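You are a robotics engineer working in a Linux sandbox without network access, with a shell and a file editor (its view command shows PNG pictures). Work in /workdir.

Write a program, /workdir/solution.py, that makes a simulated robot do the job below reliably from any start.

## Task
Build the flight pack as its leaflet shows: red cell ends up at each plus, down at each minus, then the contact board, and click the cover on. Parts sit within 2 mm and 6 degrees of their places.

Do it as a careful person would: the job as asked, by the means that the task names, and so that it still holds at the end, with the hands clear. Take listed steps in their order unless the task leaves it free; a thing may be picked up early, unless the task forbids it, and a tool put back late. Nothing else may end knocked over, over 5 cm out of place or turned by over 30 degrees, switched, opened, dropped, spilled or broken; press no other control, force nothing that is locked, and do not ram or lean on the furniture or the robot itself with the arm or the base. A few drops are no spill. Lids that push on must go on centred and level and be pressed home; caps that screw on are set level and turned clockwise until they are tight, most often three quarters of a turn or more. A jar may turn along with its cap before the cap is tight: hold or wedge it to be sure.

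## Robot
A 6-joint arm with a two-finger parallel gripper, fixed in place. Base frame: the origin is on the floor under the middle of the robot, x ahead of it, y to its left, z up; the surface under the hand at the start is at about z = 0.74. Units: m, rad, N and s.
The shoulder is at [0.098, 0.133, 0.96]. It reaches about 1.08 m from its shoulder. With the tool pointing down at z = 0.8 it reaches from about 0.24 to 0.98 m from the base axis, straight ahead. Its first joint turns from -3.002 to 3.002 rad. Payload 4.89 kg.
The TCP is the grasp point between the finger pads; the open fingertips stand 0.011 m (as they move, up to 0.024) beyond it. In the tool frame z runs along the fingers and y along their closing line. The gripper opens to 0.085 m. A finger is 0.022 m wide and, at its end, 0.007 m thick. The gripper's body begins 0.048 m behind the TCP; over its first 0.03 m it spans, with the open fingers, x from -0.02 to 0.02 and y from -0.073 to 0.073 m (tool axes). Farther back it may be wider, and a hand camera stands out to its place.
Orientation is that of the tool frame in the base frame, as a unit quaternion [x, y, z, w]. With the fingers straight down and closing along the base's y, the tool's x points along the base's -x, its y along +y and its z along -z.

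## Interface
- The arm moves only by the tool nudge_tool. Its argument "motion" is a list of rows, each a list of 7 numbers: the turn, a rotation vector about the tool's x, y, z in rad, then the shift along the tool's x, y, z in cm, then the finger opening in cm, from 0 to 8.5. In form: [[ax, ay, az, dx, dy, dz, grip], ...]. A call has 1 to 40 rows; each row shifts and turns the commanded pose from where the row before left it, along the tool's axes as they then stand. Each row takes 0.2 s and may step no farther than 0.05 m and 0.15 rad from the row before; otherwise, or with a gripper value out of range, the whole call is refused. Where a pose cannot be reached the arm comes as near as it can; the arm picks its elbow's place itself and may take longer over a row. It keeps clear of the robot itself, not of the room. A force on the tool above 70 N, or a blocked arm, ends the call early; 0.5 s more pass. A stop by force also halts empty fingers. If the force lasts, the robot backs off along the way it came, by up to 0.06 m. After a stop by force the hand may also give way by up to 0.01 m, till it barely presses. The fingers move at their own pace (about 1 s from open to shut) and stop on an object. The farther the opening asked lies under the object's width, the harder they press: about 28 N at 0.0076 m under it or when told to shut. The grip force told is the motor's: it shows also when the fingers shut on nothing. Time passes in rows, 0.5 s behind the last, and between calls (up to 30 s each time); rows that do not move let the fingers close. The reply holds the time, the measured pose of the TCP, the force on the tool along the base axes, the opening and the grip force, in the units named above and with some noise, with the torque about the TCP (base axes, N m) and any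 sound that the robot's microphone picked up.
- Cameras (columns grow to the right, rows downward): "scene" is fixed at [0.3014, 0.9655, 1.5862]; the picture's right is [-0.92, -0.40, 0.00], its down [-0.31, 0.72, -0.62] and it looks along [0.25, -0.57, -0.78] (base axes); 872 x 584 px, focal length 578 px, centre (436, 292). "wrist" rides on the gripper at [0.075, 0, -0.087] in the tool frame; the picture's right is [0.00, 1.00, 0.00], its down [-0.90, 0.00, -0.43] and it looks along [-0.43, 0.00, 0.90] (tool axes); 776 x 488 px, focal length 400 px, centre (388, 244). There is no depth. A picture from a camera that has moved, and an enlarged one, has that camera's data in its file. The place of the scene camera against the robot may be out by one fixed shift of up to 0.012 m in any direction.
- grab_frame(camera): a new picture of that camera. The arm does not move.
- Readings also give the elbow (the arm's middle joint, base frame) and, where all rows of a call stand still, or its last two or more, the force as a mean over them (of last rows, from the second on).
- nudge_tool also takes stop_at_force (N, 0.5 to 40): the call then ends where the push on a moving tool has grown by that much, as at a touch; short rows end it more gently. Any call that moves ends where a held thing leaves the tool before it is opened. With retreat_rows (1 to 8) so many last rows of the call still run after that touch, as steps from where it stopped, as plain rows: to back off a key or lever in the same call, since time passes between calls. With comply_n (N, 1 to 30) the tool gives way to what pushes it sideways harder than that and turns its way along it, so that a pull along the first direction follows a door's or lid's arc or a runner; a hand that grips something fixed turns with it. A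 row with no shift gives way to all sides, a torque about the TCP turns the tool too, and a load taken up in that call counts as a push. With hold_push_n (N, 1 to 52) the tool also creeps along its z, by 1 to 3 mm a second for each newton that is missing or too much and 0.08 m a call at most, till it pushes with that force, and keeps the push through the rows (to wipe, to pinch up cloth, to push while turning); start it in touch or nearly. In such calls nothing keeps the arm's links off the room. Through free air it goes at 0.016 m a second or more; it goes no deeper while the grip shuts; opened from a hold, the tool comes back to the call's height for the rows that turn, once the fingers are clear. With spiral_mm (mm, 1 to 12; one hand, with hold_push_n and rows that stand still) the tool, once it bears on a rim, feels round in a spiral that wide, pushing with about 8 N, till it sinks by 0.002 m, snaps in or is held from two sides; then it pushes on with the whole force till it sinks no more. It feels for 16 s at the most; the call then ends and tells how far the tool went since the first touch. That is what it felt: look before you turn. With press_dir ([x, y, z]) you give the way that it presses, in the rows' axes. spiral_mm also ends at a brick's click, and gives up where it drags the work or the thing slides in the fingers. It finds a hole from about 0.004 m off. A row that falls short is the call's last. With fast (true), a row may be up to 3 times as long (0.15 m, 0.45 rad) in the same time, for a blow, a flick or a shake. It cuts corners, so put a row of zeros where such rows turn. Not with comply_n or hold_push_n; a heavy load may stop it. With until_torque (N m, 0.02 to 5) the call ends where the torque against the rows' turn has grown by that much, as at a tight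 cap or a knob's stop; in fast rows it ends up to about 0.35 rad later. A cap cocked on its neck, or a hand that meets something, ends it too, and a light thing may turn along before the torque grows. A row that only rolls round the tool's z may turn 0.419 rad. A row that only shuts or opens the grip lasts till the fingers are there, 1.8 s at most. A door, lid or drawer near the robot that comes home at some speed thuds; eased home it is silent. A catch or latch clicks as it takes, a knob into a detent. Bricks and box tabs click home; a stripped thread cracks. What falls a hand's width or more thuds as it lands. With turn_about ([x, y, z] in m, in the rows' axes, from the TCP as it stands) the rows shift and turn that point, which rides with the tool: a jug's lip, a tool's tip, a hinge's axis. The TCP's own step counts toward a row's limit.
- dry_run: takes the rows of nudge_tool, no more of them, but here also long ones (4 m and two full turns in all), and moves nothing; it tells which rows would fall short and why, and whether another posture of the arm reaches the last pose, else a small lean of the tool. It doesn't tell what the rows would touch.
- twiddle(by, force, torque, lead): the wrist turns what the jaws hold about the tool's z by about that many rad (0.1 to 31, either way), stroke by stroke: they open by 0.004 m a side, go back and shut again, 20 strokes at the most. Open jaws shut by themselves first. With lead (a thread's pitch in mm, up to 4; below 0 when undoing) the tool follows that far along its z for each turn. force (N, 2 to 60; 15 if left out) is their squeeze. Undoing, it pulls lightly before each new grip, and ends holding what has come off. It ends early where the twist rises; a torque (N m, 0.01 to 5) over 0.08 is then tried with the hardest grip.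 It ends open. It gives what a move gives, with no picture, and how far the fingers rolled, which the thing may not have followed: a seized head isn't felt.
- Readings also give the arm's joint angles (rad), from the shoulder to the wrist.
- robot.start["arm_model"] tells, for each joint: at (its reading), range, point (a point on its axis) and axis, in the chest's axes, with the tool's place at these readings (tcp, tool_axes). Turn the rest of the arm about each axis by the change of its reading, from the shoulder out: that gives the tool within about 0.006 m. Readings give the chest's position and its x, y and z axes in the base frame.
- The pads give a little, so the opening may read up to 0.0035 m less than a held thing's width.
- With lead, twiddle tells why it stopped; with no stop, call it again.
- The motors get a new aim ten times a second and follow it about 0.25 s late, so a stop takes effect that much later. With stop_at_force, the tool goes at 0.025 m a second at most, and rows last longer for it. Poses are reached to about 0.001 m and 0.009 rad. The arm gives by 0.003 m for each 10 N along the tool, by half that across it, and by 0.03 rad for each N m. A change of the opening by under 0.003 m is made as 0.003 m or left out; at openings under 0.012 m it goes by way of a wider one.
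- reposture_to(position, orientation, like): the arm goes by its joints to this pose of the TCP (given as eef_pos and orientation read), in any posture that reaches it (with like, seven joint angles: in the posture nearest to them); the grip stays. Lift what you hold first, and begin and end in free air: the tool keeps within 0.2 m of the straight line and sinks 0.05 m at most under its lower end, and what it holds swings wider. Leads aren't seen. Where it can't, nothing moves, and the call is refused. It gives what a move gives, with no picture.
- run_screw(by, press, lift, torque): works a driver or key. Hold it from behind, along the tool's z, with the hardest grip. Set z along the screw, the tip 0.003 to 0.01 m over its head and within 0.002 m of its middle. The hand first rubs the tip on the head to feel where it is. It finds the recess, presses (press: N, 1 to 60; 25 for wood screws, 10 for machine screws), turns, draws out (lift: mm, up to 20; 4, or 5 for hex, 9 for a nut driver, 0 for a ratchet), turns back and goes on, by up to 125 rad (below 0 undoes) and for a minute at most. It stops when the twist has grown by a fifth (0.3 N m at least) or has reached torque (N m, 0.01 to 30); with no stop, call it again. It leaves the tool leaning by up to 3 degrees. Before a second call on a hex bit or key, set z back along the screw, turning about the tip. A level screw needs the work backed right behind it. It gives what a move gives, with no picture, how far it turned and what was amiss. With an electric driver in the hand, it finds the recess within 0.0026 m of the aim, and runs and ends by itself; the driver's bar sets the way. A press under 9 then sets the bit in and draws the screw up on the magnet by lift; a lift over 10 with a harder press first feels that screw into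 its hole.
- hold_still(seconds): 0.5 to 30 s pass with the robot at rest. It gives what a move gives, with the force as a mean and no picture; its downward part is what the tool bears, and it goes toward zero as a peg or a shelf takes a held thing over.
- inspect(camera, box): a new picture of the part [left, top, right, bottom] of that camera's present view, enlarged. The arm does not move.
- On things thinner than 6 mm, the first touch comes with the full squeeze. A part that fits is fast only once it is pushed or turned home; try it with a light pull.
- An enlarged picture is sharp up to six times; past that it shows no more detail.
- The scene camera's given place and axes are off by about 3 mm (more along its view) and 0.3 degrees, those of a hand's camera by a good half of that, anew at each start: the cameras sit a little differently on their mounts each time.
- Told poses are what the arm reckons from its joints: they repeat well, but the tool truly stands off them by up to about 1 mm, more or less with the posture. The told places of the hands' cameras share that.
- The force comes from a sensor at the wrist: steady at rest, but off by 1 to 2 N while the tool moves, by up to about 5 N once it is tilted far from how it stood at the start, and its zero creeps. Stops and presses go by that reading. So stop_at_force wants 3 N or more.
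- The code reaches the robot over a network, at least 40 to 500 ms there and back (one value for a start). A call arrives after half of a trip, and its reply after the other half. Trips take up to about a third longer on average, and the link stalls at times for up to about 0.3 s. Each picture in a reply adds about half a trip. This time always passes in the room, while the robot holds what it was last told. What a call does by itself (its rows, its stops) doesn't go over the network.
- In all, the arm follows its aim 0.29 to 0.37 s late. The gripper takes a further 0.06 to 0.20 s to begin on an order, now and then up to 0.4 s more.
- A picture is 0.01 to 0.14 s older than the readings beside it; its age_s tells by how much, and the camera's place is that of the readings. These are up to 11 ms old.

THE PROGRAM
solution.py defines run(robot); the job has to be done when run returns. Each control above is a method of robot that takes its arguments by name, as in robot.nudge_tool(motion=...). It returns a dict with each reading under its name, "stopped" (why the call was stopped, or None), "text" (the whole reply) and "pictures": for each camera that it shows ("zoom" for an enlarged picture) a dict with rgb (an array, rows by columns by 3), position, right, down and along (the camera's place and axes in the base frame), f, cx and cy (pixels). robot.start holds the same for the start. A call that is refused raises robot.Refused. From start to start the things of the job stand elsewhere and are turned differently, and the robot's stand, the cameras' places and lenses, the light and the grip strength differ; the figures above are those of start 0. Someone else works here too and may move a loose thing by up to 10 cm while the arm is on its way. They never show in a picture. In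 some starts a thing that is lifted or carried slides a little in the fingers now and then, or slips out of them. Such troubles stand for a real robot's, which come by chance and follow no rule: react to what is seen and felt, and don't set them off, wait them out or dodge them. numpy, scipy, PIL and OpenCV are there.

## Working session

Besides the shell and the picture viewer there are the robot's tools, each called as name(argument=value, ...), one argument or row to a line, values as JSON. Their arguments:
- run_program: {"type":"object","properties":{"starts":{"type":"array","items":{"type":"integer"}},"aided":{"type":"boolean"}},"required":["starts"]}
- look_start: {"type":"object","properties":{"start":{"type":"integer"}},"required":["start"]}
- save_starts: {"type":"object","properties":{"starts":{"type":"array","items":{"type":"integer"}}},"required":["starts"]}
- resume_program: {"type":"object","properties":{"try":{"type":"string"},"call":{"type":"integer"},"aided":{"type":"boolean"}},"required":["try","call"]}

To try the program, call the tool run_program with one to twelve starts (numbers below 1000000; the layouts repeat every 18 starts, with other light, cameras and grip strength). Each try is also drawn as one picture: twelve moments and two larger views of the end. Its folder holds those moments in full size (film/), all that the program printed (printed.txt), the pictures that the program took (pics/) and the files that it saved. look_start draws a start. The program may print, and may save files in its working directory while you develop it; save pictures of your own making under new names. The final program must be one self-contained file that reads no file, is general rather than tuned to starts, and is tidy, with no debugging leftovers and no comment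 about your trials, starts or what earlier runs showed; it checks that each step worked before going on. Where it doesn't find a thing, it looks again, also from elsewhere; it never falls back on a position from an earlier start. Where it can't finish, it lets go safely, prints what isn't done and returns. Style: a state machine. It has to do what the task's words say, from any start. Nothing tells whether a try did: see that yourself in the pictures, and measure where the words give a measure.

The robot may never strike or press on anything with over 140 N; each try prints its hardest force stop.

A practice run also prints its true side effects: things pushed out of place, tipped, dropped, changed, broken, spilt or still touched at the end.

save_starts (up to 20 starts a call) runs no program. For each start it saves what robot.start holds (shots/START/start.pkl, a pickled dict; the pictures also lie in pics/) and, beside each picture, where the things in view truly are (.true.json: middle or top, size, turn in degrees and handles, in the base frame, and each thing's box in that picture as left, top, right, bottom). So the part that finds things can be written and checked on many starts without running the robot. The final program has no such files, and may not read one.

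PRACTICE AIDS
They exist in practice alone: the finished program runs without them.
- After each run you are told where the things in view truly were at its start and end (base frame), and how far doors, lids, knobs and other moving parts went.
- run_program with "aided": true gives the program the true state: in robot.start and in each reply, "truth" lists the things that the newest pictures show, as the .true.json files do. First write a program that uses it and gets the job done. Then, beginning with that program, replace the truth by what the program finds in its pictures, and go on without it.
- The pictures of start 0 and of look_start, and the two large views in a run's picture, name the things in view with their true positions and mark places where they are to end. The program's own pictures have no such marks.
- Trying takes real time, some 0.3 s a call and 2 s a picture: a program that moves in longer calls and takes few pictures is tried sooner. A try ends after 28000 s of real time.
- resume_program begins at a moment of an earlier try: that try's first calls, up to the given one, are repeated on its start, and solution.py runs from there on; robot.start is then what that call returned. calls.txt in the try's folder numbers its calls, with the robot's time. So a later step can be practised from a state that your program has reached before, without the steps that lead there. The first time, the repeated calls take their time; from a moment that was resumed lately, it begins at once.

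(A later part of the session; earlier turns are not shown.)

View /workdir/tmp/m0.png

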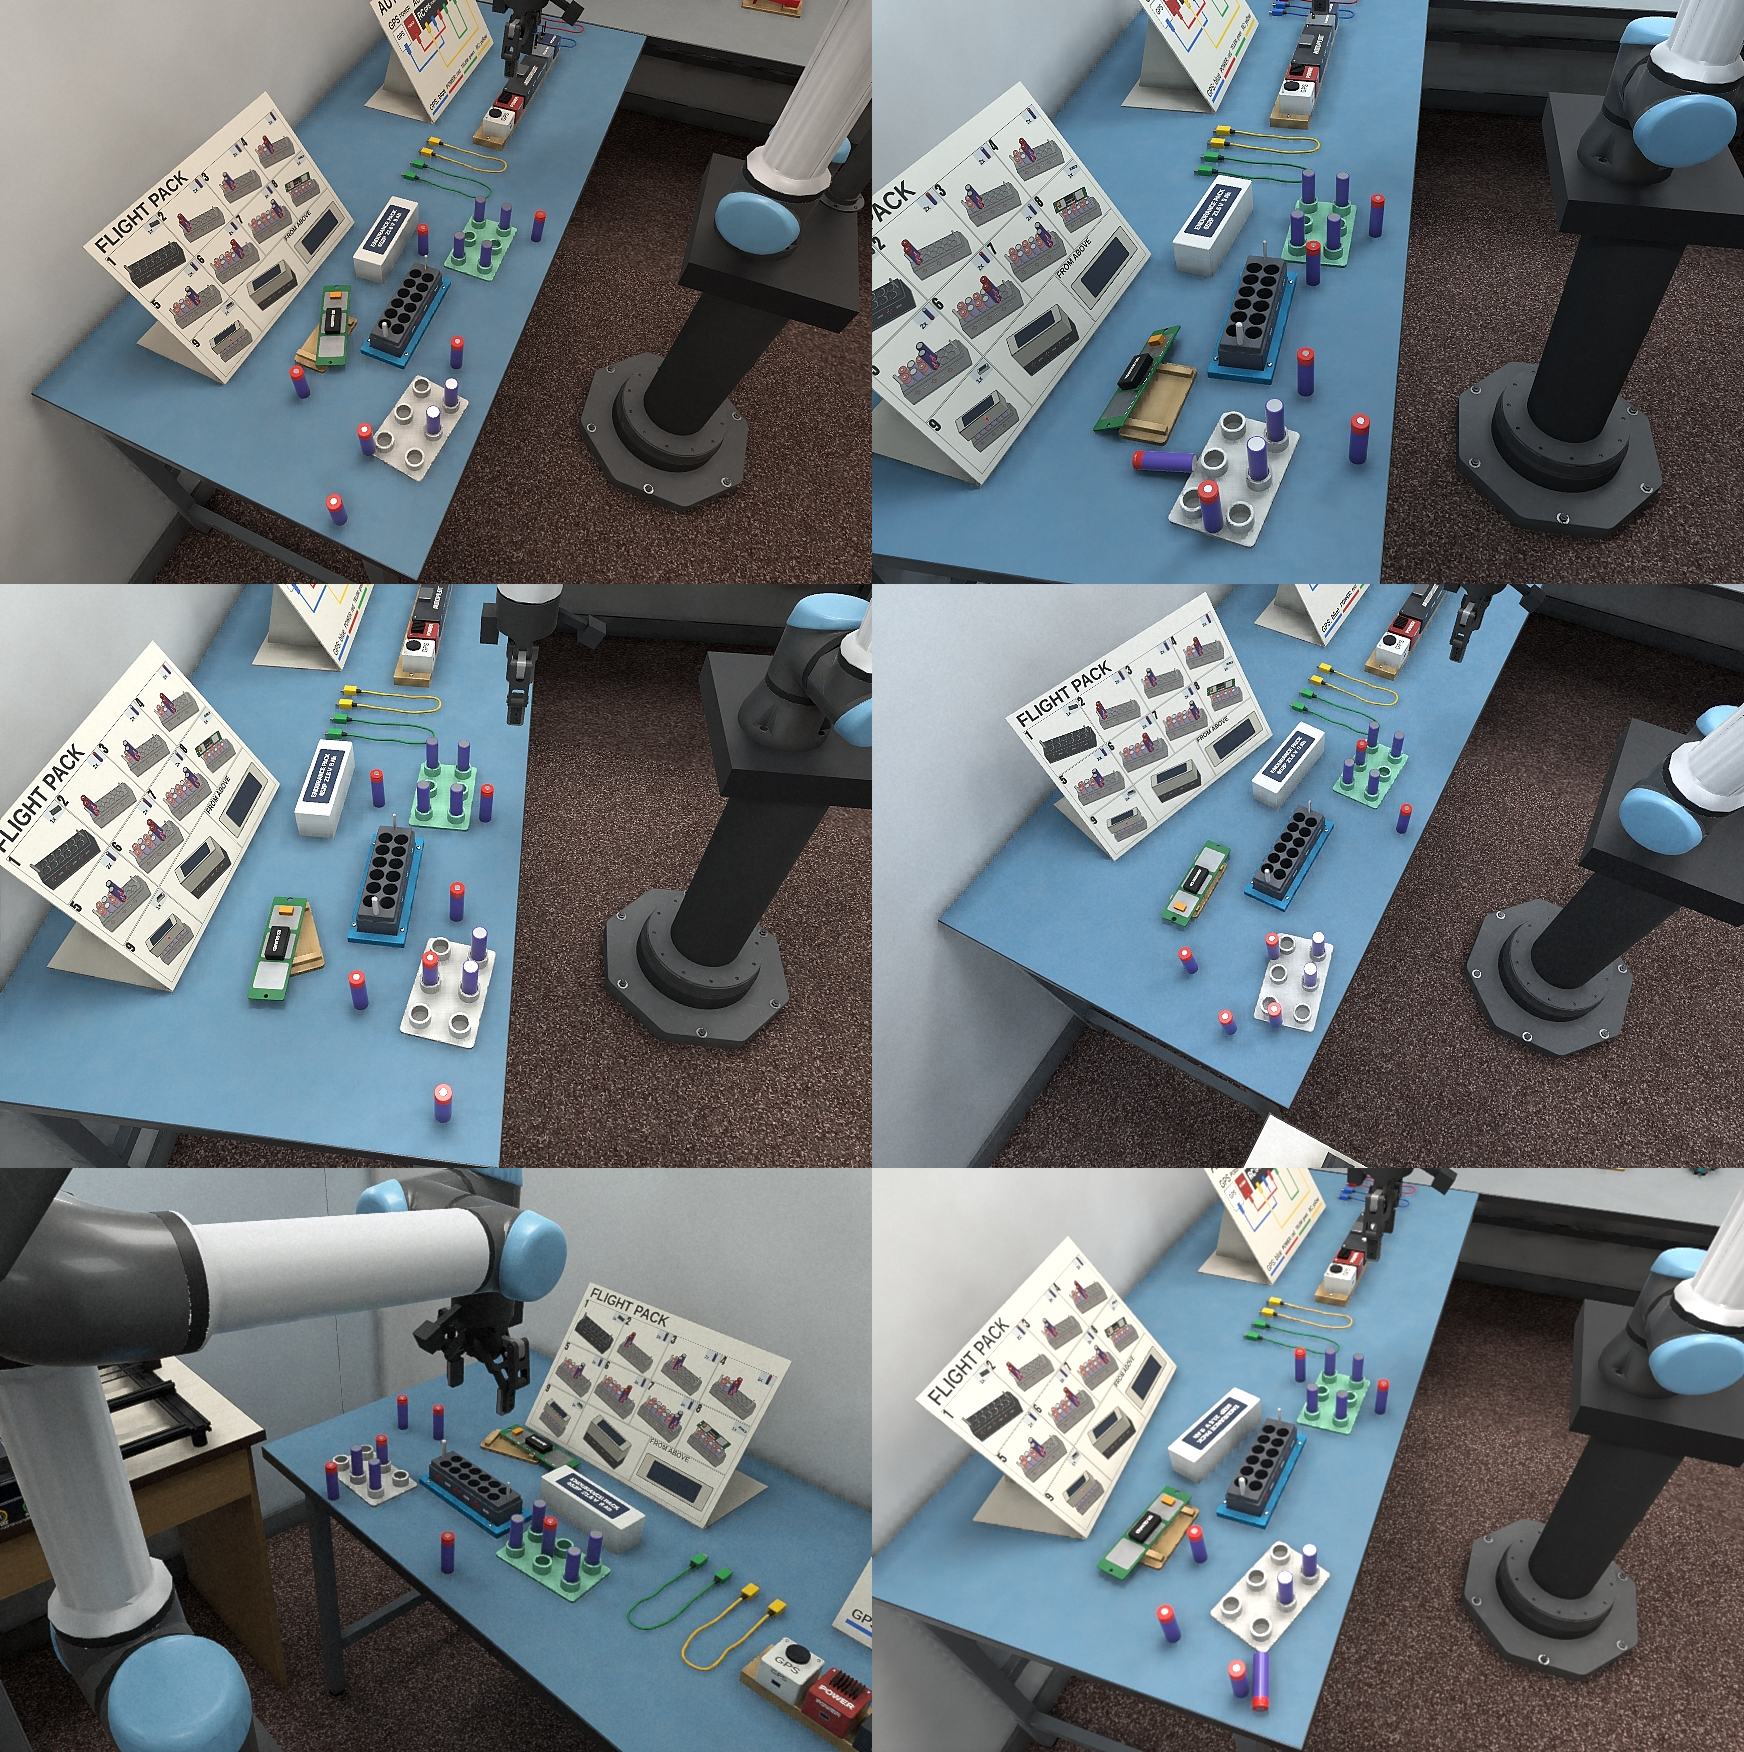

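View /workdir/tmp/m1.png

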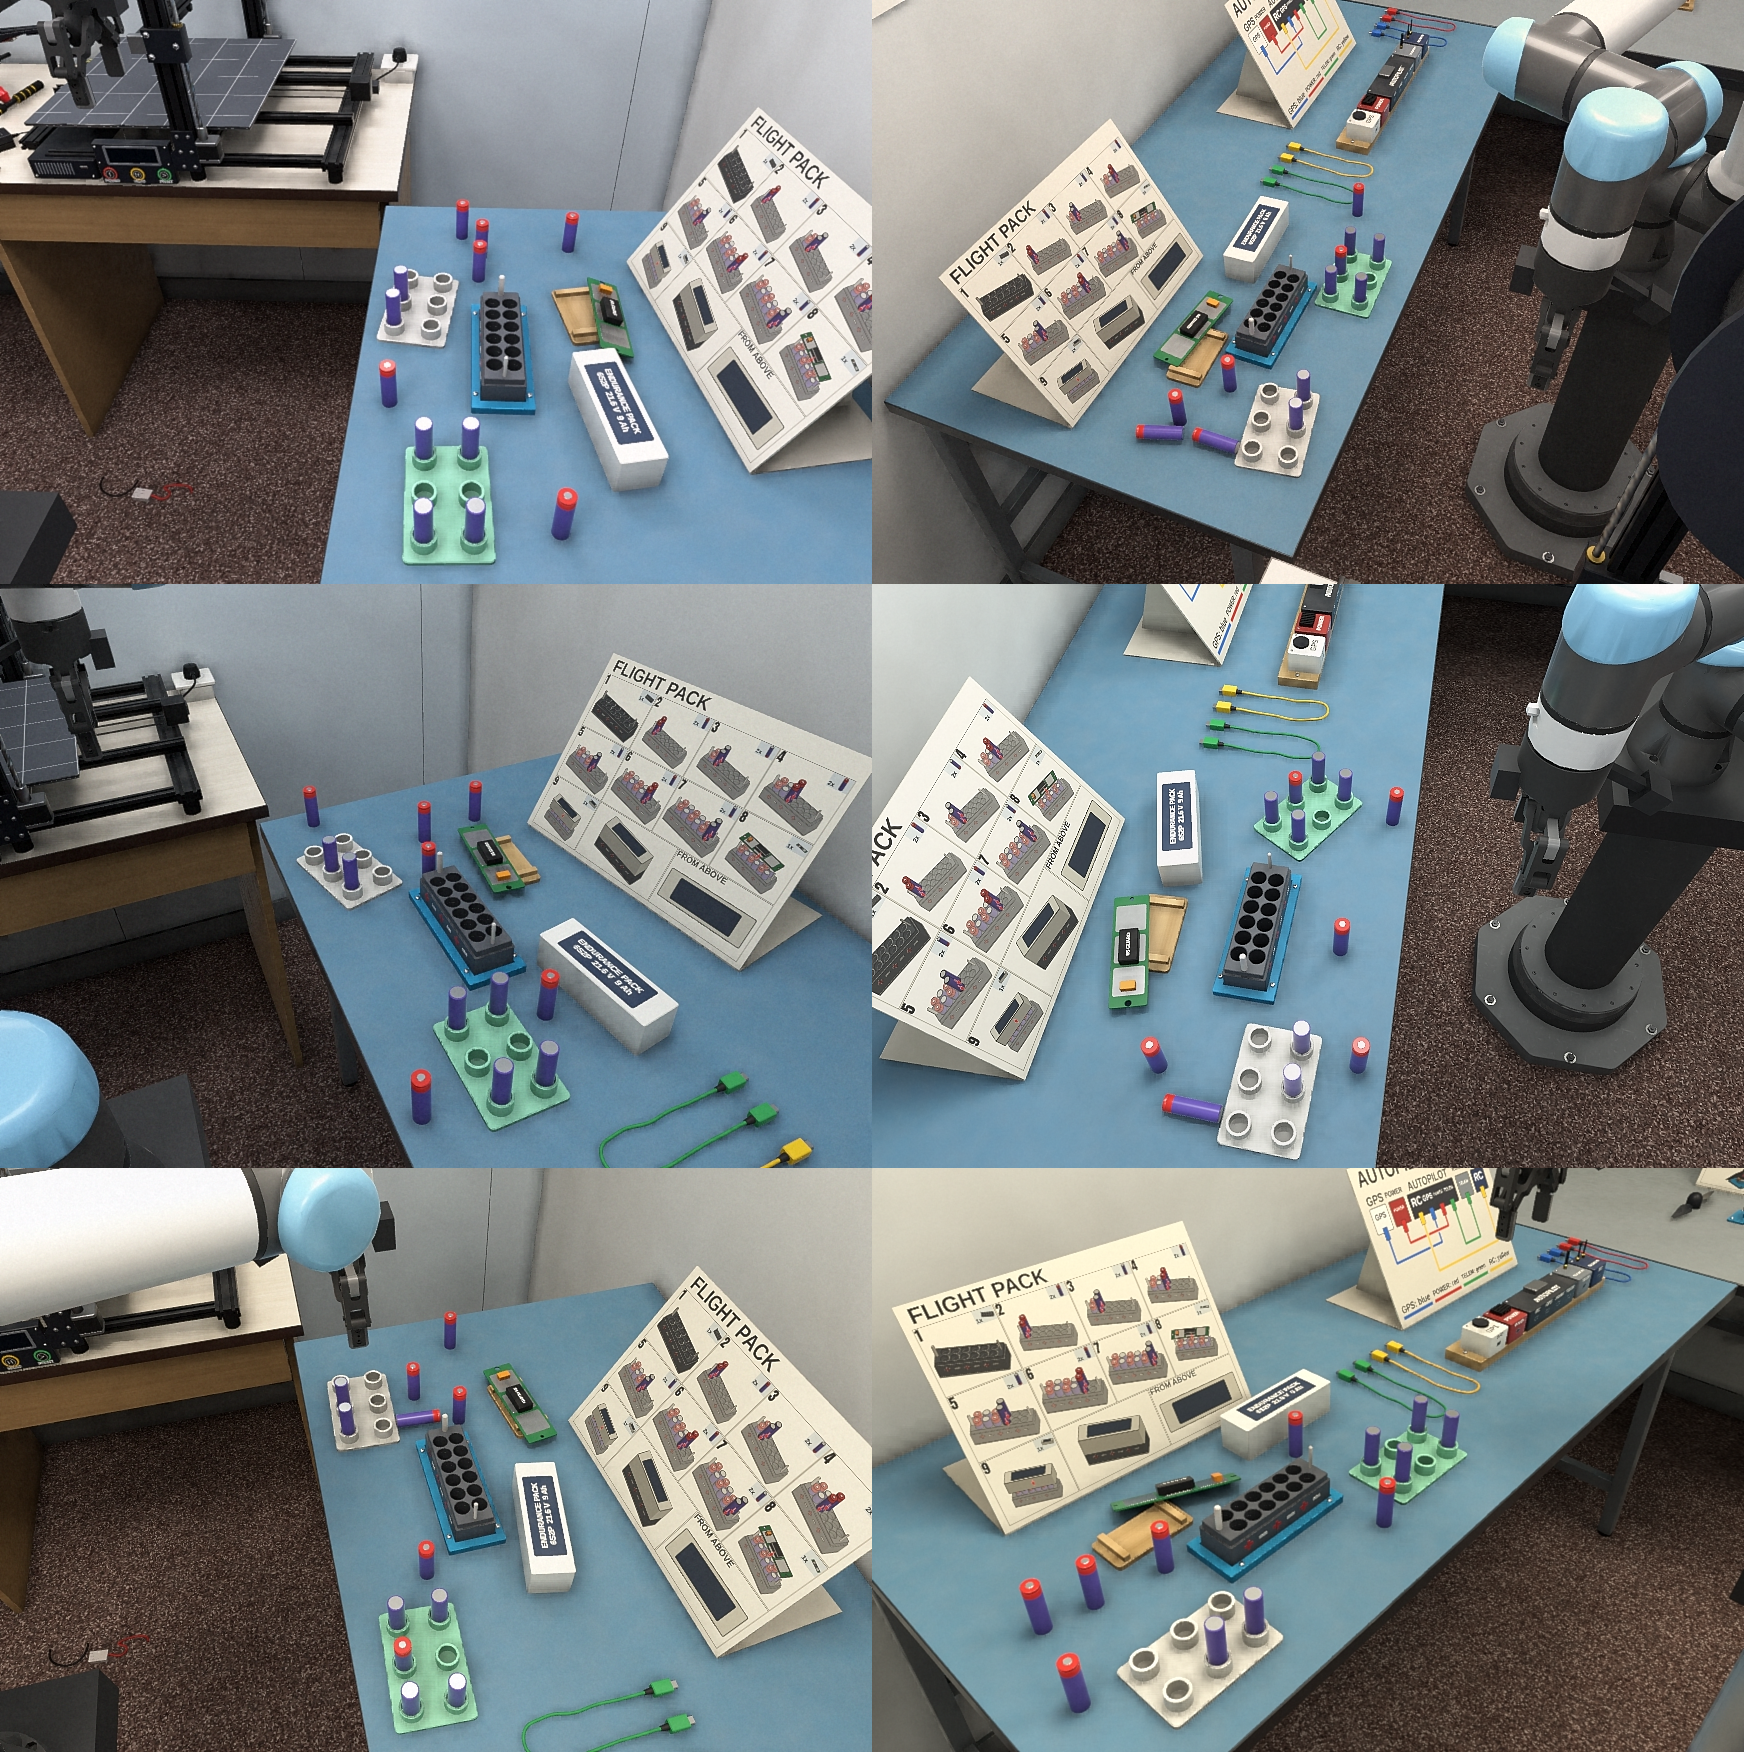

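View /workdir/tmp/m2.png

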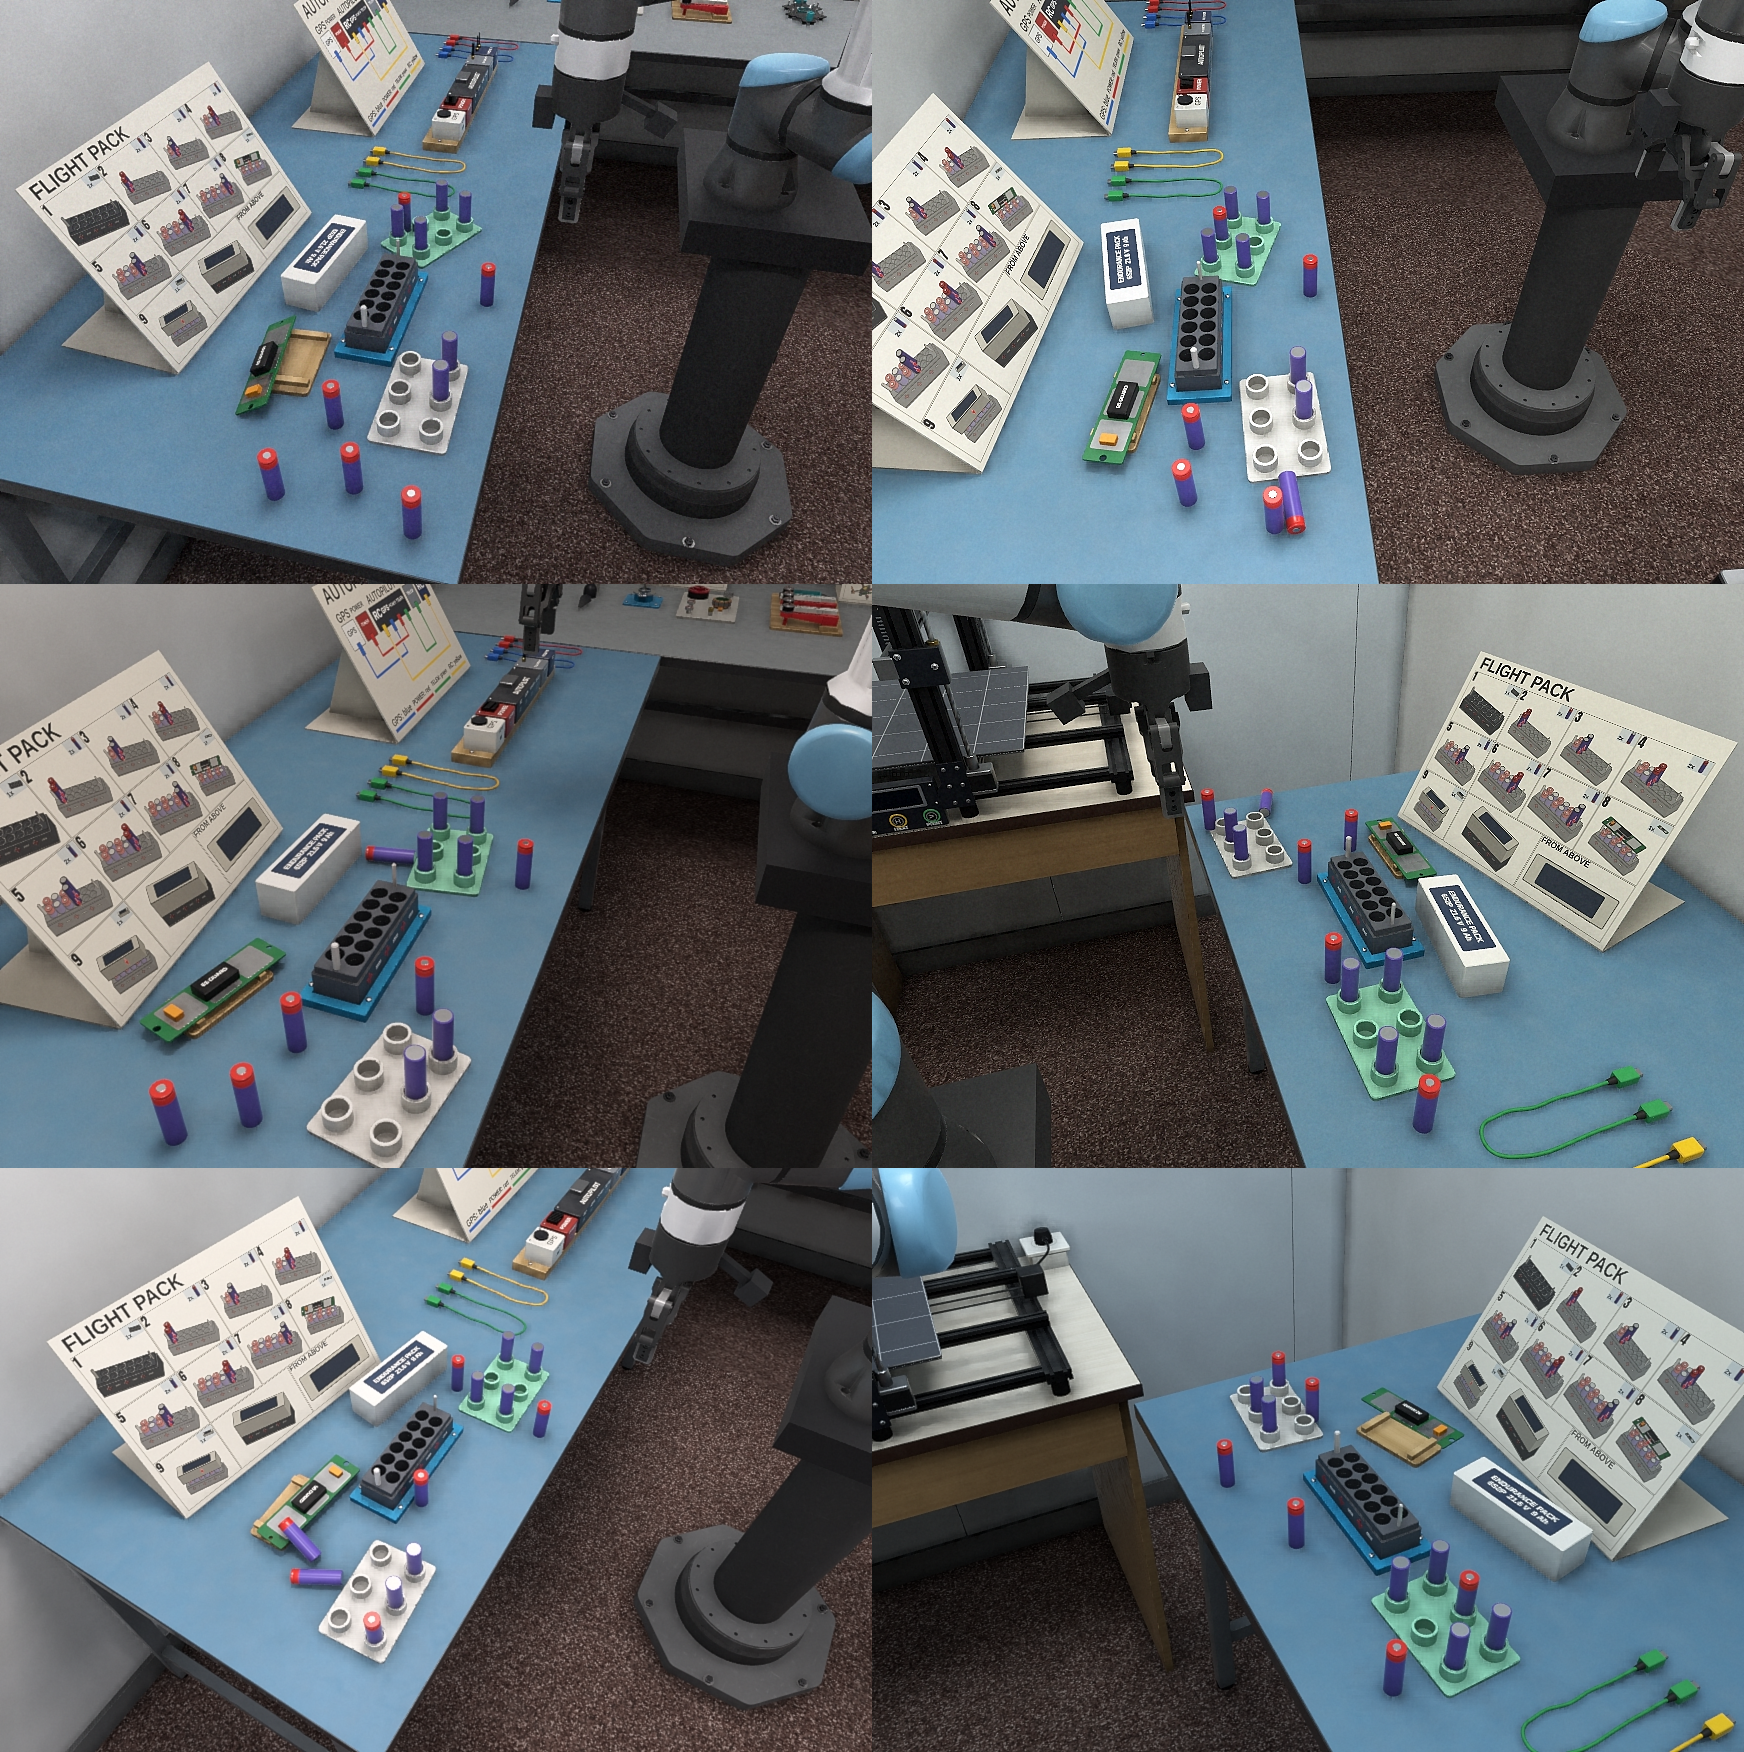

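```bash
cd /workdir; python3 -c "
import json,pickle
for s in range(18):
    d=json.load(open('shots/%d/pics/000_scene.true.json'%s))['things']
    st=pickle.load(open('shots/%d/start.pkl'%s,'rb'))
    print('==',s,st['eef_pos'],st['orientation'],st['chest position'], 'f',st['pictures']['wrist']['f'], len([t for t in d if 'cell' in t['name']]))
    print('   ',' '.join('(%.2f,%.2f,%d,%d)'%(t['centre'][0],t['centre'][1],t['centre'][2]*1000,t['tilt']) for t in d if 'cell' in t['name']))
    for t in d:
        if 'cell' not in t['name'] and 'lead' not in t['name']: print('   ',t['name'],t.get('centre'),t.get('yaw'),t.get('tilt'),t.get('foot_top_z'))
"
```

```text
== 0 [0.5606, -0.0051, 1.031] [0.0, 1.0, 0.0, 0.0] [-0.0001, -0.0, 0.96] f 400.2 12
    (0.53,0.77,775,0) (0.45,0.13,775,0) (0.46,0.60,781,180) (0.46,0.55,781,180) (0.54,0.66,781,0) (0.69,0.62,775,0) (0.51,0.25,781,180) (0.56,0.25,781,180) (0.48,0.47,775,0) (0.64,0.25,775,0) (0.51,0.14,781,180) (0.56,0.14,781,180)
    green contact board [0.704, 0.486, 0.764] 116.0 0 [0.756, 0.771]
    pack cover [0.706, 0.271, 0.767] -87.0 0 [0.74, 0.794]
== 1 [0.5423, 0.1411, 1.0973] [0.0, 1.0, 0.0, 0.0] [-0.0, 0.0, 0.9599] f 400.2 13
    (0.44,0.60,775,0) (0.45,0.18,775,0) (0.54,0.66,781,180) (0.53,0.60,781,180) (0.58,0.72,781,0) (0.65,0.65,753,95) (0.51,0.25,781,180) (0.56,0.25,781,180) (0.51,0.51,775,0) (0.53,0.31,775,0) (0.51,0.14,781,180) (0.56,0.14,781,180) (0.54,0.20,752,0)
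    green contact board [0.724, 0.533, 0.759] 82.0 30 [0.74, 0.778]
    pack cover [0.696, 0.231, 0.767] -98.0 0 [0.74, 0.794]
== 2 [0.5304, 0.2752, 1.0155] [-0.001, 1.0, 0.0, 0.001] [0.0001, -0.0001, 0.9599] f 400.2 14
    (0.57,0.74,775,0) (0.56,0.24,775,0) (0.56,0.58,781,180) (0.55,0.52,781,180) (0.70,0.61,775,0) (0.61,0.57,781,0) (0.61,0.25,781,180) (0.66,0.25,781,180) (0.59,0.45,775,0) (0.74,0.23,775,0) (0.61,0.14,781,180) (0.66,0.14,781,180) (0.64,0.20,752,0) (0.70,0.41,782,0)
    green contact board [0.83, 0.542, 0.764] 94.0 0 [0.756, 0.771]
    pack cover [0.834, 0.226, 0.767] -90.0 0 [0.74, 0.794]
== 3 [0.5001, -0.0175, 1.0111] [0.0, 1.0, 0.0, 0.0] [-0.0001, 0.0002, 0.9601] f 400.2 13
    (0.53,0.64,781,0) (0.49,0.20,775,0) (0.51,0.56,781,180) (0.52,0.51,781,180) (0.59,0.68,775,0) (0.70,0.62,775,0) (0.57,0.16,781,180) (0.62,0.16,781,180) (0.58,0.54,781,0) (0.62,0.10,781,0) (0.56,0.05,781,180) (0.62,0.05,781,180) (0.59,0.11,752,0)
    green contact board [0.77, 0.485, 0.764] -87.0 0 [0.756, 0.771]
    pack cover [0.742, 0.18, 0.767] -95.0 0 [0.74, 0.794]
== 4 [0.5428, 0.1401, 1.0861] [0.0, 1.0, 0.0, 0.0] [0.0001, 0.0001, 0.9599] f 400.2 14
    (0.51,0.47,775,0) (0.55,0.20,775,0) (0.57,0.48,781,180) (0.57,0.43,781,180) (0.75,0.58,775,0) (0.63,0.48,781,0) (0.65,0.16,781,180) (0.70,0.17,781,180) (0.78,0.50,775,0) (0.69,0.12,781,0) (0.66,0.05,781,180) (0.71,0.06,781,180) (0.68,0.11,752,0) (0.70,0.31,782,0)
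    green contact board [0.885, 0.339, 0.764] -92.0 0 [0.756, 0.771]
    pack cover [0.808, 0.145, 0.767] -92.0 0 [0.74, 0.794]
== 5 [0.5378, 0.1559, 1.0545] [0.0, 1.0, 0.002, -0.001] [-0.0001, -0.0, 0.96] f 400.2 13
    (0.52,0.74,750,90) (0.50,0.19,775,0) (0.53,0.62,781,180) (0.51,0.57,781,180) (0.54,0.76,775,0) (0.66,0.72,775,0) (0.56,0.25,781,180) (0.61,0.25,781,180) (0.68,0.59,775,0) (0.67,0.15,775,0) (0.56,0.14,781,180) (0.61,0.14,781,180) (0.59,0.20,752,0)
    green contact board [0.772, 0.581, 0.764] 81.0 0 [0.756, 0.771]
    pack cover [0.749, 0.366, 0.767] 75.0 0 [0.74, 0.794]
== 6 [0.1486, 0.4985, 1.0983] [-0.001, 1.0, -0.001, -0.001] [0.0002, 0.0002, 0.9598] f 400.2 12
    (0.59,0.70,775,0) (0.50,0.32,775,0) (0.50,0.51,781,180) (0.49,0.46,781,180) (0.77,0.67,775,0) (0.62,0.65,775,0) (0.55,0.23,781,180) (0.60,0.23,781,180) (0.62,0.59,775,0) (0.70,0.14,775,0) (0.56,0.12,781,180) (0.61,0.12,781,180)
    green contact board [0.811, 0.492, 0.761] -91.0 18 [0.74, 0.781]
    pack cover [0.782, 0.288, 0.767] -79.0 0 [0.74, 0.794]
== 7 [0.161, 0.5918, 1.1004] [0.001, 1.0, 0.0, 0.0] [-0.0, 0.0, 0.9602] f 400.2 12
    (0.66,0.64,751,90) (0.56,0.03,775,0) (0.47,0.56,781,180) (0.48,0.51,781,180) (0.64,0.61,775,0) (0.57,0.63,750,90) (0.47,0.28,781,180) (0.52,0.28,781,180) (0.60,0.52,775,0) (0.53,0.22,781,0) (0.47,0.17,781,180) (0.53,0.17,781,180)
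    green contact board [0.707, 0.438, 0.764] 84.0 0 [0.756, 0.771]
    pack cover [0.697, 0.202, 0.767] -87.0 0 [0.74, 0.794]
== 8 [0.1479, 0.5227, 1.0057] [0.0, 1.0, 0.0, 0.0] [-0.0001, -0.0001, 0.9599] f 400.2 13
    (0.43,0.61,775,0) (0.38,0.02,775,0) (0.42,0.45,781,180) (0.43,0.40,781,180) (0.69,0.51,775,0) (0.59,0.49,775,0) (0.46,0.10,781,180) (0.51,0.10,781,180) (0.55,0.38,775,0) (0.57,0.09,775,0) (0.46,-0.01,781,180) (0.51,-0.01,781,180) (0.44,0.45,752,0)
    green contact board [0.651, 0.382, 0.764] 83.0 0 [0.756, 0.771]
    pack cover [0.65, 0.081, 0.767] -81.0 0 [0.74, 0.794]
== 9 [0.3541, 0.4393, 1.0474] [0.0, 1.0, 0.0, 0.0] [0.0001, -0.0001, 0.9601] f 400.2 14
    (0.48,0.57,775,0) (0.48,0.17,775,0) (0.56,0.62,781,180) (0.56,0.57,781,180) (0.67,0.67,750,90) (0.73,0.62,775,0) (0.62,0.25,781,180) (0.67,0.22,781,180) (0.53,0.41,775,0) (0.64,0.17,781,0) (0.57,0.15,781,180) (0.61,0.13,781,180) (0.65,0.41,782,0) (0.59,0.62,752,0)
    green contact board [0.813, 0.474, 0.764] -74.0 0 [0.756, 0.771]
    pack cover [0.803, 0.263, 0.767] -73.0 0 [0.74, 0.794]
== 10 [0.5256, 0.3558, 1.0695] [0.0, 1.0, 0.0, 0.0] [-0.0001, -0.0001, 0.96] f 400.2 14
    (0.63,0.52,775,0) (0.51,0.06,781,0) (0.51,0.50,781,180) (0.51,0.45,781,180) (0.72,0.62,775,0) (0.69,0.45,775,0) (0.51,0.12,781,180) (0.57,0.12,781,180) (0.62,0.46,750,90) (0.57,0.19,775,0) (0.51,0.01,781,180) (0.56,0.01,781,180) (0.65,0.31,782,0) (0.54,0.50,752,0)
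    green contact board [0.786, 0.447, 0.764] -82.0 0 [0.756, 0.771]
    pack cover [0.738, 0.208, 0.767] 79.0 0 [0.74, 0.794]
== 11 [0.5599, 0.0194, 1.0577] [0.0, 1.0, 0.0, 0.0] [-0.0001, -0.0003, 0.9599] f 400.2 12
    (0.71,0.70,775,0) (0.54,0.30,775,0) (0.52,0.61,781,180) (0.52,0.55,781,180) (0.60,0.73,775,0) (0.70,0.64,775,0) (0.56,0.24,781,180) (0.62,0.24,781,180) (0.68,0.55,775,0) (0.73,0.27,775,0) (0.56,0.13,781,180) (0.61,0.13,781,180)
    green contact board [0.778, 0.454, 0.758] 65.0 28 [0.74, 0.777]
    pack cover [0.793, 0.243, 0.767] -90.0 0 [0.74, 0.794]
== 12 [0.3458, 0.4303, 1.001] [0.0, 1.0, -0.001, 0.001] [0.0, -0.0, 0.96] f 400.2 14
    (0.46,0.75,775,0) (0.45,0.34,775,0) (0.47,0.57,781,180) (0.47,0.51,781,180) (0.54,0.71,775,0) (0.62,0.74,775,0) (0.58,0.26,781,180) (0.63,0.23,781,180) (0.59,0.62,775,0) (0.63,0.19,781,0) (0.53,0.16,781,180) (0.57,0.14,781,180) (0.50,0.57,752,0) (0.60,0.41,782,0)
    green contact board [0.721, 0.556, 0.759] -80.0 29 [0.74, 0.777]
    pack cover [0.714, 0.334, 0.767] 84.0 0 [0.74, 0.794]
== 13 [0.2092, 0.4754, 1.0203] [0.0, 1.0, 0.0, 0.0] [0.0001, 0.0002, 0.9601] f 400.2 12
    (0.66,0.69,775,0) (0.59,0.32,775,0) (0.61,0.55,781,180) (0.62,0.50,781,180) (0.64,0.67,750,90) (0.76,0.65,775,0) (0.69,0.27,781,180) (0.74,0.26,781,180) (0.75,0.57,775,0) (0.72,0.20,781,0) (0.65,0.17,781,180) (0.70,0.15,781,180)
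    green contact board [0.841, 0.518, 0.764] -101.0 0 [0.756, 0.771]
    pack cover [0.862, 0.28, 0.767] -80.0 0 [0.74, 0.794]
== 14 [0.5149, -0.0126, 1.011] [0.0, 1.0, 0.0, 0.001] [0.0, 0.0001, 0.96] f 400.2 12
    (0.60,0.67,775,0) (0.46,0.20,775,0) (0.46,0.60,781,180) (0.46,0.54,781,180) (0.66,0.71,775,0) (0.61,0.57,775,0) (0.54,0.23,781,180) (0.59,0.24,781,180) (0.50,0.47,775,0) (0.65,0.21,750,90) (0.55,0.13,781,180) (0.61,0.14,781,180)
    green contact board [0.728, 0.534, 0.764] -105.0 0 [0.756, 0.771]
    pack cover [0.732, 0.296, 0.767] -92.0 0 [0.74, 0.794]
== 15 [0.3406, 0.2714, 1.0125] [0.0, 1.0, 0.0, 0.0] [0.0002, -0.0001, 0.9601] f 400.2 14
    (0.43,0.60,781,0) (0.53,-0.02,775,0) (0.45,0.53,781,180) (0.45,0.48,781,180) (0.54,0.65,750,90) (0.54,0.42,775,0) (0.51,0.15,781,180) (0.56,0.15,781,180) (0.63,0.48,775,0) (0.51,0.21,775,0) (0.51,0.04,781,180) (0.56,0.04,781,180) (0.60,0.31,782,0) (0.54,0.10,752,0)
    green contact board [0.702, 0.435, 0.764] -90.0 0 [0.756, 0.771]
    pack cover [0.686, 0.211, 0.767] -97.0 0 [0.74, 0.794]
== 16 [0.3782, 0.2916, 1.0108] [0.0, 1.0, 0.0, 0.0] [-0.0002, 0.0001, 0.96] f 400.2 14
    (0.53,0.73,781,0) (0.50,0.30,775,0) (0.54,0.67,781,180) (0.54,0.62,781,180) (0.70,0.66,764,65) (0.65,0.69,751,90) (0.56,0.30,781,180) (0.61,0.30,781,180) (0.59,0.51,775,0) (0.66,0.28,775,0) (0.56,0.19,781,180) (0.61,0.19,781,180) (0.59,0.25,752,0) (0.65,0.46,782,0)
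    green contact board [0.732, 0.599, 0.764] 84.0 0 [0.756, 0.771]
    pack cover [0.744, 0.329, 0.767] -100.0 0 [0.74, 0.794]
== 17 [0.1105, 0.5, 1.0224] [0.0, 1.0, 0.0, 0.0] [-0.0002, 0.0, 0.9599] f 400.2 12
    (0.51,0.60,775,0) (0.54,0.21,775,0) (0.61,0.72,781,180) (0.60,0.66,781,180) (0.66,0.77,781,0) (0.68,0.68,781,0) (0.60,0.30,781,180) (0.66,0.31,781,180) (0.54,0.45,775,0) (0.66,0.25,781,0) (0.61,0.20,781,180) (0.66,0.20,781,180)
    green contact board [0.82, 0.622, 0.748] 105.0 0 [0.74, 0.755]
    pack cover [0.805, 0.347, 0.767] -79.0 0 [0.74, 0.794]
```

```bash
cd /workdir; python3 -c "
import json,pickle
seen={}
for s in range(18):
  for c in ['scene','wrist']:
    d=json.load(open('shots/%d/pics/000_%s.true.json'%(s,c)))['things']
    for t in d:
        if t['name'] not in seen: seen[t['name']]=1; print(s,t)
for s in range(18):
  d=json.load(open('shots/%d/pics/000_scene.true.json'%(s)))['things']
  for t in d:
    if 'holder' in t['name'] or 'leaf' in t['name']: print(s,t)
"
```

```text
0 {'name': 'purple lithium cell', 'centre': [0.532, 0.769, 0.775], 'size': [0.021, 0.021, 0.07], 'yaw': 100.0, 'tilt': 0, 'foot_top_z': [0.74, 0.81], 'box': [326, 494, 348, 526]}
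0 {'name': 'green contact board', 'centre': [0.704, 0.486, 0.764], 'size': [0.173, 0.05, 0.015], 'yaw': 116.0, 'tilt': 0, 'foot_top_z': [0.756, 0.771], 'box': [315, 285, 351, 366]}
0 {'name': 'pack cover', 'centre': [0.706, 0.271, 0.767], 'size': [0.18, 0.058, 0.054], 'yaw': -87.0, 'tilt': 0, 'foot_top_z': [0.74, 0.794], 'box': [353, 196, 419, 284]}
0 {'name': 'yellow signal lead', 'centre': [0.652, -0.05, 0.743], 'corners': [[0.737, -0.028, 0.746], [0.58, -0.039, 0.742], [0.583, -0.071, 0.742], [0.737, -0.072, 0.746]], 'top_z': 0.746, 'box': [436, 144, 507, 173]}
0 {'name': 'green signal lead', 'centre': [0.652, 0.04, 0.743], 'corners': [[0.737, 0.062, 0.746], [0.58, 0.056, 0.742], [0.579, 0.029, 0.742], [0.737, 0.018, 0.746]], 'top_z': 0.746, 'box': [419, 166, 492, 198]}
1 {'name': 'green cell stand', 'centre': [0.537, 0.197, 0.752], 'size': [0.154, 0.1, 0.024], 'yaw': -90.0, 'tilt': 0, 'foot_top_z': [0.74, 0.764], 'box': [409, 196, 485, 268]}
2 {'name': 'cell case', 'centre': [0.697, 0.41, 0.782], 'size': [0.18, 0.058, 0.083], 'yaw': -90.0, 'tilt': 0, 'foot_top_z': [0.74, 0.823], 'box': [356, 230, 415, 352]}
8 {'name': 'white cell stand', 'centre': [0.443, 0.454, 0.752], 'size': [0.154, 0.1, 0.024], 'yaw': -75.0, 'tilt': 0, 'foot_top_z': [0.74, 0.764], 'box': [296, 249, 403, 327]}
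```

look_start(
  start=16,
)

```text
time_s: 0.0
eef_pos: [0.3782, 0.2916, 1.0108]
orientation: [0.0, 1.0, 0.0, 0.0]
wrist_force: [0.0, 0.0, 0.0]
wrist_torque: [0.0, 0.0, 0.0]
finger_gap: 0.0853
gripper_force: 0.1
joint angles: [0.426, -0.141, 0.0, 2.046, 1.902, 1.569, 0.424]
elbow: [0.0021, -0.0179, 1.3811]
chest position: [-0.0002, 0.0001, 0.96]
chest axes: [[1.0, 0.0, 0.0], [0.0, 1.0, 0.0], [0.0, 0.0, 1.0]]
pictures: runs/002_start16/pics/000_scene.png, runs/002_start16/pics/000_wrist.png
```

View /workdir/runs/002_start16/pics/000_scene.png

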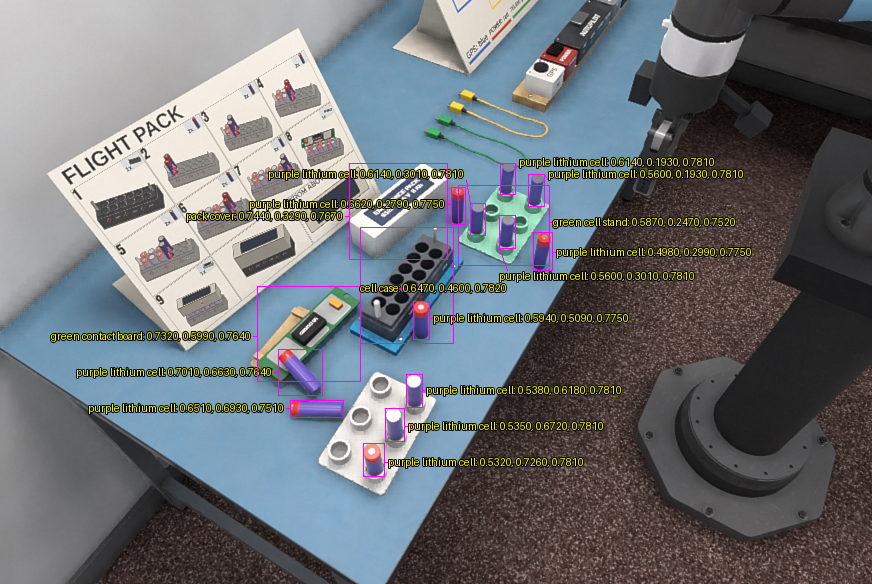

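View /workdir/runs/002_start16/pics/000_wrist.png

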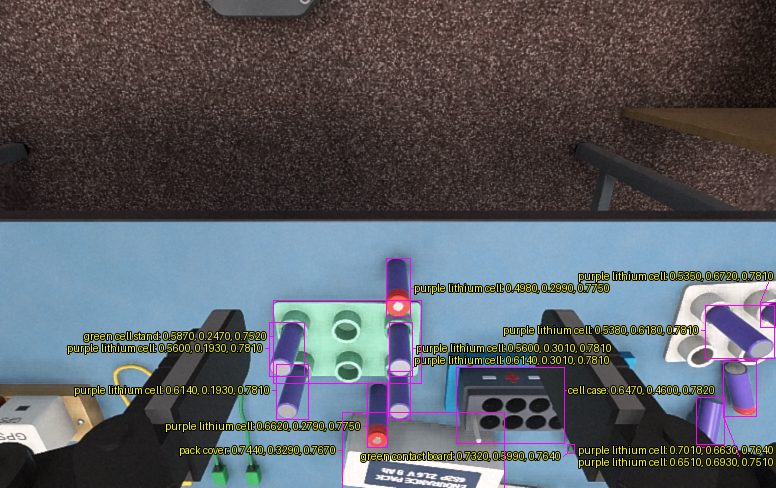

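```bash
cd /workdir; cat > base.py <<'EOF'
import numpy as np, cv2, pickle
from scipy.spatial.transform import Rotation as Rot

DOWN = np.array([[-1.,0,0],[0,1,0],[0,0,-1]])
def rz(a): return Rot.from_euler('z',a).as_matrix()
def ry(a): return Rot.from_euler('y',a).as_matrix()
def rx(a): return Rot.from_euler('x',a).as_matrix()

class Arm:
    def __init__(s, robot):
        s.r=robot; s.take(robot.start); s.grip=8.5
    def take(s, rep):
        s.rep=rep
        if 'eef_pos' in rep:
            s.p=np.array(rep['eef_pos']); s.R=Rot.from_quat(rep['orientation']).as_matrix()
        return rep
    def rows(s, p0,R0,p1,R1,grip,step=0.045,turn=0.14):
        rv=Rot.from_matrix(R0.T@R1).as_rotvec()
        n=max(1,int(np.ceil(max(np.linalg.norm(p1-p0)/step,np.linalg.norm(rv)/turn))))
        out=[];R=R0
        for i in range(n):
            d=R.T@(p1-p0)/n*100
            out.append([*map(float,rv/n),*map(float,d),grip])
            R=R@Rot.from_rotvec(rv/n).as_matrix()
        return out
    def go(s,p,R=None,grip=None,step=0.045,**kw):
        if R is None: R=s.R
        if grip is not None: s.grip=grip
        p=np.array(p,float)
        rows=s.rows(s.p,s.R,p,R,s.grip,step)
        for i in range(0,len(rows),40):
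            rep=s.take(s.r.nudge_tool(motion=rows[i:i+40],**kw))
        print('go',np.round(p,4),'err mm',np.round((s.p-p)*1000,1),'rot',np.round(Rot.from_matrix(s.R@R.T).as_rotvec(),4),rep['stopped'],list(rep.get('pictures',{})),rep['time_s'])
        return rep
EOF
cat base.py > solution.py; cat >> solution.py <<'EOF'
def run(robot):
    a=Arm(robot)
    rep=a.go([0.72,0.45,1.02],DOWN@ry(0.0))
    print(rep['text'])
    R=ry(-0.35)@DOWN
    a.go([0.80,0.45,0.99],R,grip=8.5)
    rep=robot.grab_frame(camera='wrist'); print(rep['text'], rep.keys())
    a.go([0.86,0.45,0.93],ry(-0.5)@DOWN,grip=8.5)
    robot.grab_frame(camera='wrist')
    for bx in [[0,0,388,244],[388,0,776,244],[194,100,582,344],[0,244,388,488],[388,244,776,488]]:
        rep=robot.inspect(camera='wrist',box=bx)
    print(rep['text'], rep['pictures']['zoom']['rgb'].shape, {k:v for k,v in rep['pictures']['zoom'].items() if k!='rgb'})
    a.go([0.72,0.41,0.92],DOWN)
    robot.grab_frame(camera='wrist')
    a.go([0.62,0.41,0.92],DOWN)
    robot.grab_frame(camera='wrist')
    a.go([0.85,0.54,0.90],DOWN)
    robot.grab_frame(camera='wrist')
    a.go([0.85,0.226,0.92],DOWN)
    robot.grab_frame(camera='wrist')
    for bx in [[0,50,290,420],[340,220,440,370],[240,300,340,430],[280,140,380,260]]:
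        rep=robot.inspect(camera='scene',box=bx)
EOF
```

```text
(no output)
```

run_program(
  starts=[2],
  aided=true,
)

```text
start 2: the program ran to its end; ended at 23 s after 22 calls; force stops 0; side effects: none; picture: runs/003_start2/film.png
truly, at the start (base frame, m): purple lithium cell middle [0.57, 0.745, 0.775], turned 68.0 degrees; purple lithium cell middle [0.562, 0.239, 0.775], turned -103.0 degrees; purple lithium cell middle [0.556, 0.578, 0.781], turned -7.0 degrees; purple lithium cell middle [0.549, 0.524, 0.781], turned -7.0 degrees; purple lithium cell middle [0.699, 0.608, 0.775], turned -66.0 degrees; purple lithium cell middle [0.609, 0.571, 0.781], turned -7.0 degrees; purple lithium cell middle [0.61, 0.251, 0.781], turned 0.0 degrees; purple lithium cell middle [0.664, 0.251, 0.781], turned 0.0 degrees; purple lithium cell middle [0.587, 0.447, 0.775], turned -92.0 degrees; purple lithium cell middle [0.745, 0.227, 0.775], turned 157.0 degrees; purple lithium cell middle [0.61, 0.143, 0.781], turned 0.0 degrees; purple lithium cell middle [0.664, 0.143, 0.781], turned 0.0 degrees; green contact board middle [0.83, 0.542, 0.764], turned 94.0 degrees; pack cover middle [0.834, 0.226, 0.767], turned -90.0 degrees; green cell stand middle [0.637, 0.197, 0.752], turned -90.0 degrees; cell case middle [0.697, 0.41, 0.782], turned -90.0 degrees
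truly, at the end (base frame, m): purple lithium cell middle [0.57, 0.745, 0.775], turned 68.0 degrees; purple lithium cell middle [0.562, 0.239, 0.775], turned -103.0 degrees; purple lithium cell middle [0.556, 0.578, 0.781], turned -7.0 degrees; purple lithium cell middle [0.549, 0.524, 0.781], turned -7.0 degrees; purple lithium cell middle [0.699, 0.608, 0.775], turned -66.0 degrees; purple lithium cell middle [0.609, 0.571, 0.781], turned -7.0 degrees; purple lithium cell middle [0.61, 0.251, 0.781], turned 0.0 degrees; purple lithium cell middle [0.664, 0.251, 0.781], turned 0.0 degrees; purple lithium cell middle [0.587, 0.447, 0.775], turned -92.0 degrees; purple lithium cell middle [0.745, 0.227, 0.775], turned 157.0 degrees; purple lithium cell middle [0.61, 0.143, 0.781], turned 0.0 degrees; purple lithium cell middle [0.664, 0.143, 0.781], turned 0.0 degrees; green contact board middle [0.83, 0.542, 0.764], turned 94.0 degrees; pack cover middle [0.834, 0.226, 0.767], turned -90.0 degrees; green signal plug middle [0.861, 0.062, 0.746], turned -90.0 degrees; green signal plug middle [0.861, 0.018, 0.746], turned -90.0 degrees
go [0.72 0.45 1.02] err mm [-0.3  0.4  0.1] rot [-0.002  0.     0.002] None [] 2.1
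time_s: 2.1
eef_pos: [0.7197, 0.4504, 1.0201]
orientation: [-0.001, 1.0, -0.001, 0.0]
wrist_force: [0.6, 0.6, -0.4]
wrist_torque: [-0.09, 0.06, -0.01]
finger_gap: 0.0852
gripper_force: 0.0
joint angles: [0.431, 0.77, 0.0, 0.81, 1.578, 1.573, 0.429]
elbow: [0.326, 0.1299, 1.2648]
joints allow a turn about the tool's z of: [2.618, -3.491]
chest position: [0.0001, -0.0001, 0.9599]
chest axes: [[1.0, 0.0, 0.0], [0.0, 1.0, 0.0], [0.0, 0.0, 1.0]]
go [0.8  0.45 0.99] err mm [ 0.2 -0.5  0.3] rot [ 0.0034  0.0062 -0.0075] None [] 3.7
taken dict_keys(['stopped', 'text', 'taken', 'truth', 'pictures'])
go [0.86 0.45 0.93] err mm [ 0.1  0.1 -0.3] rot [-0.001  -0.0055  0.0039] None [] 6.0
2.00 times; it has an f, cx and cy of its own (488, 776, 3) {'position': array([0.7521, 0.4486, 0.9698]), 'right': array([-2.e-03,  1.e+00, -1.e-04]), 'down': array([0.5805, 0.0013, 0.8143]), 'along': array([ 0.8143,  0.0016, -0.5805]), 'f': 800.4, 'cx': 0.0, 'cy': 0.0, 'age_s': 0.031}
go [0.72 0.41 0.92] err mm [0.2 0.  0.1] rot [ 0.    -0.002  0.004] None [] 11.5
go [0.62 0.41 0.92] err mm [-0.1  0.   0.3] rot [ 0.002 -0.004 -0.006] None [] 13.7
go [0.85 0.54 0.9 ] err mm [-45.4 -24.7   2.5] rot [-0.002  0.     0.006] None [] 16.4
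go [0.85  0.226 0.92 ] err mm [-1.3 -0.7 -0.4] rot [ 0.002  0.006 -0.002] None [] 19.6
```

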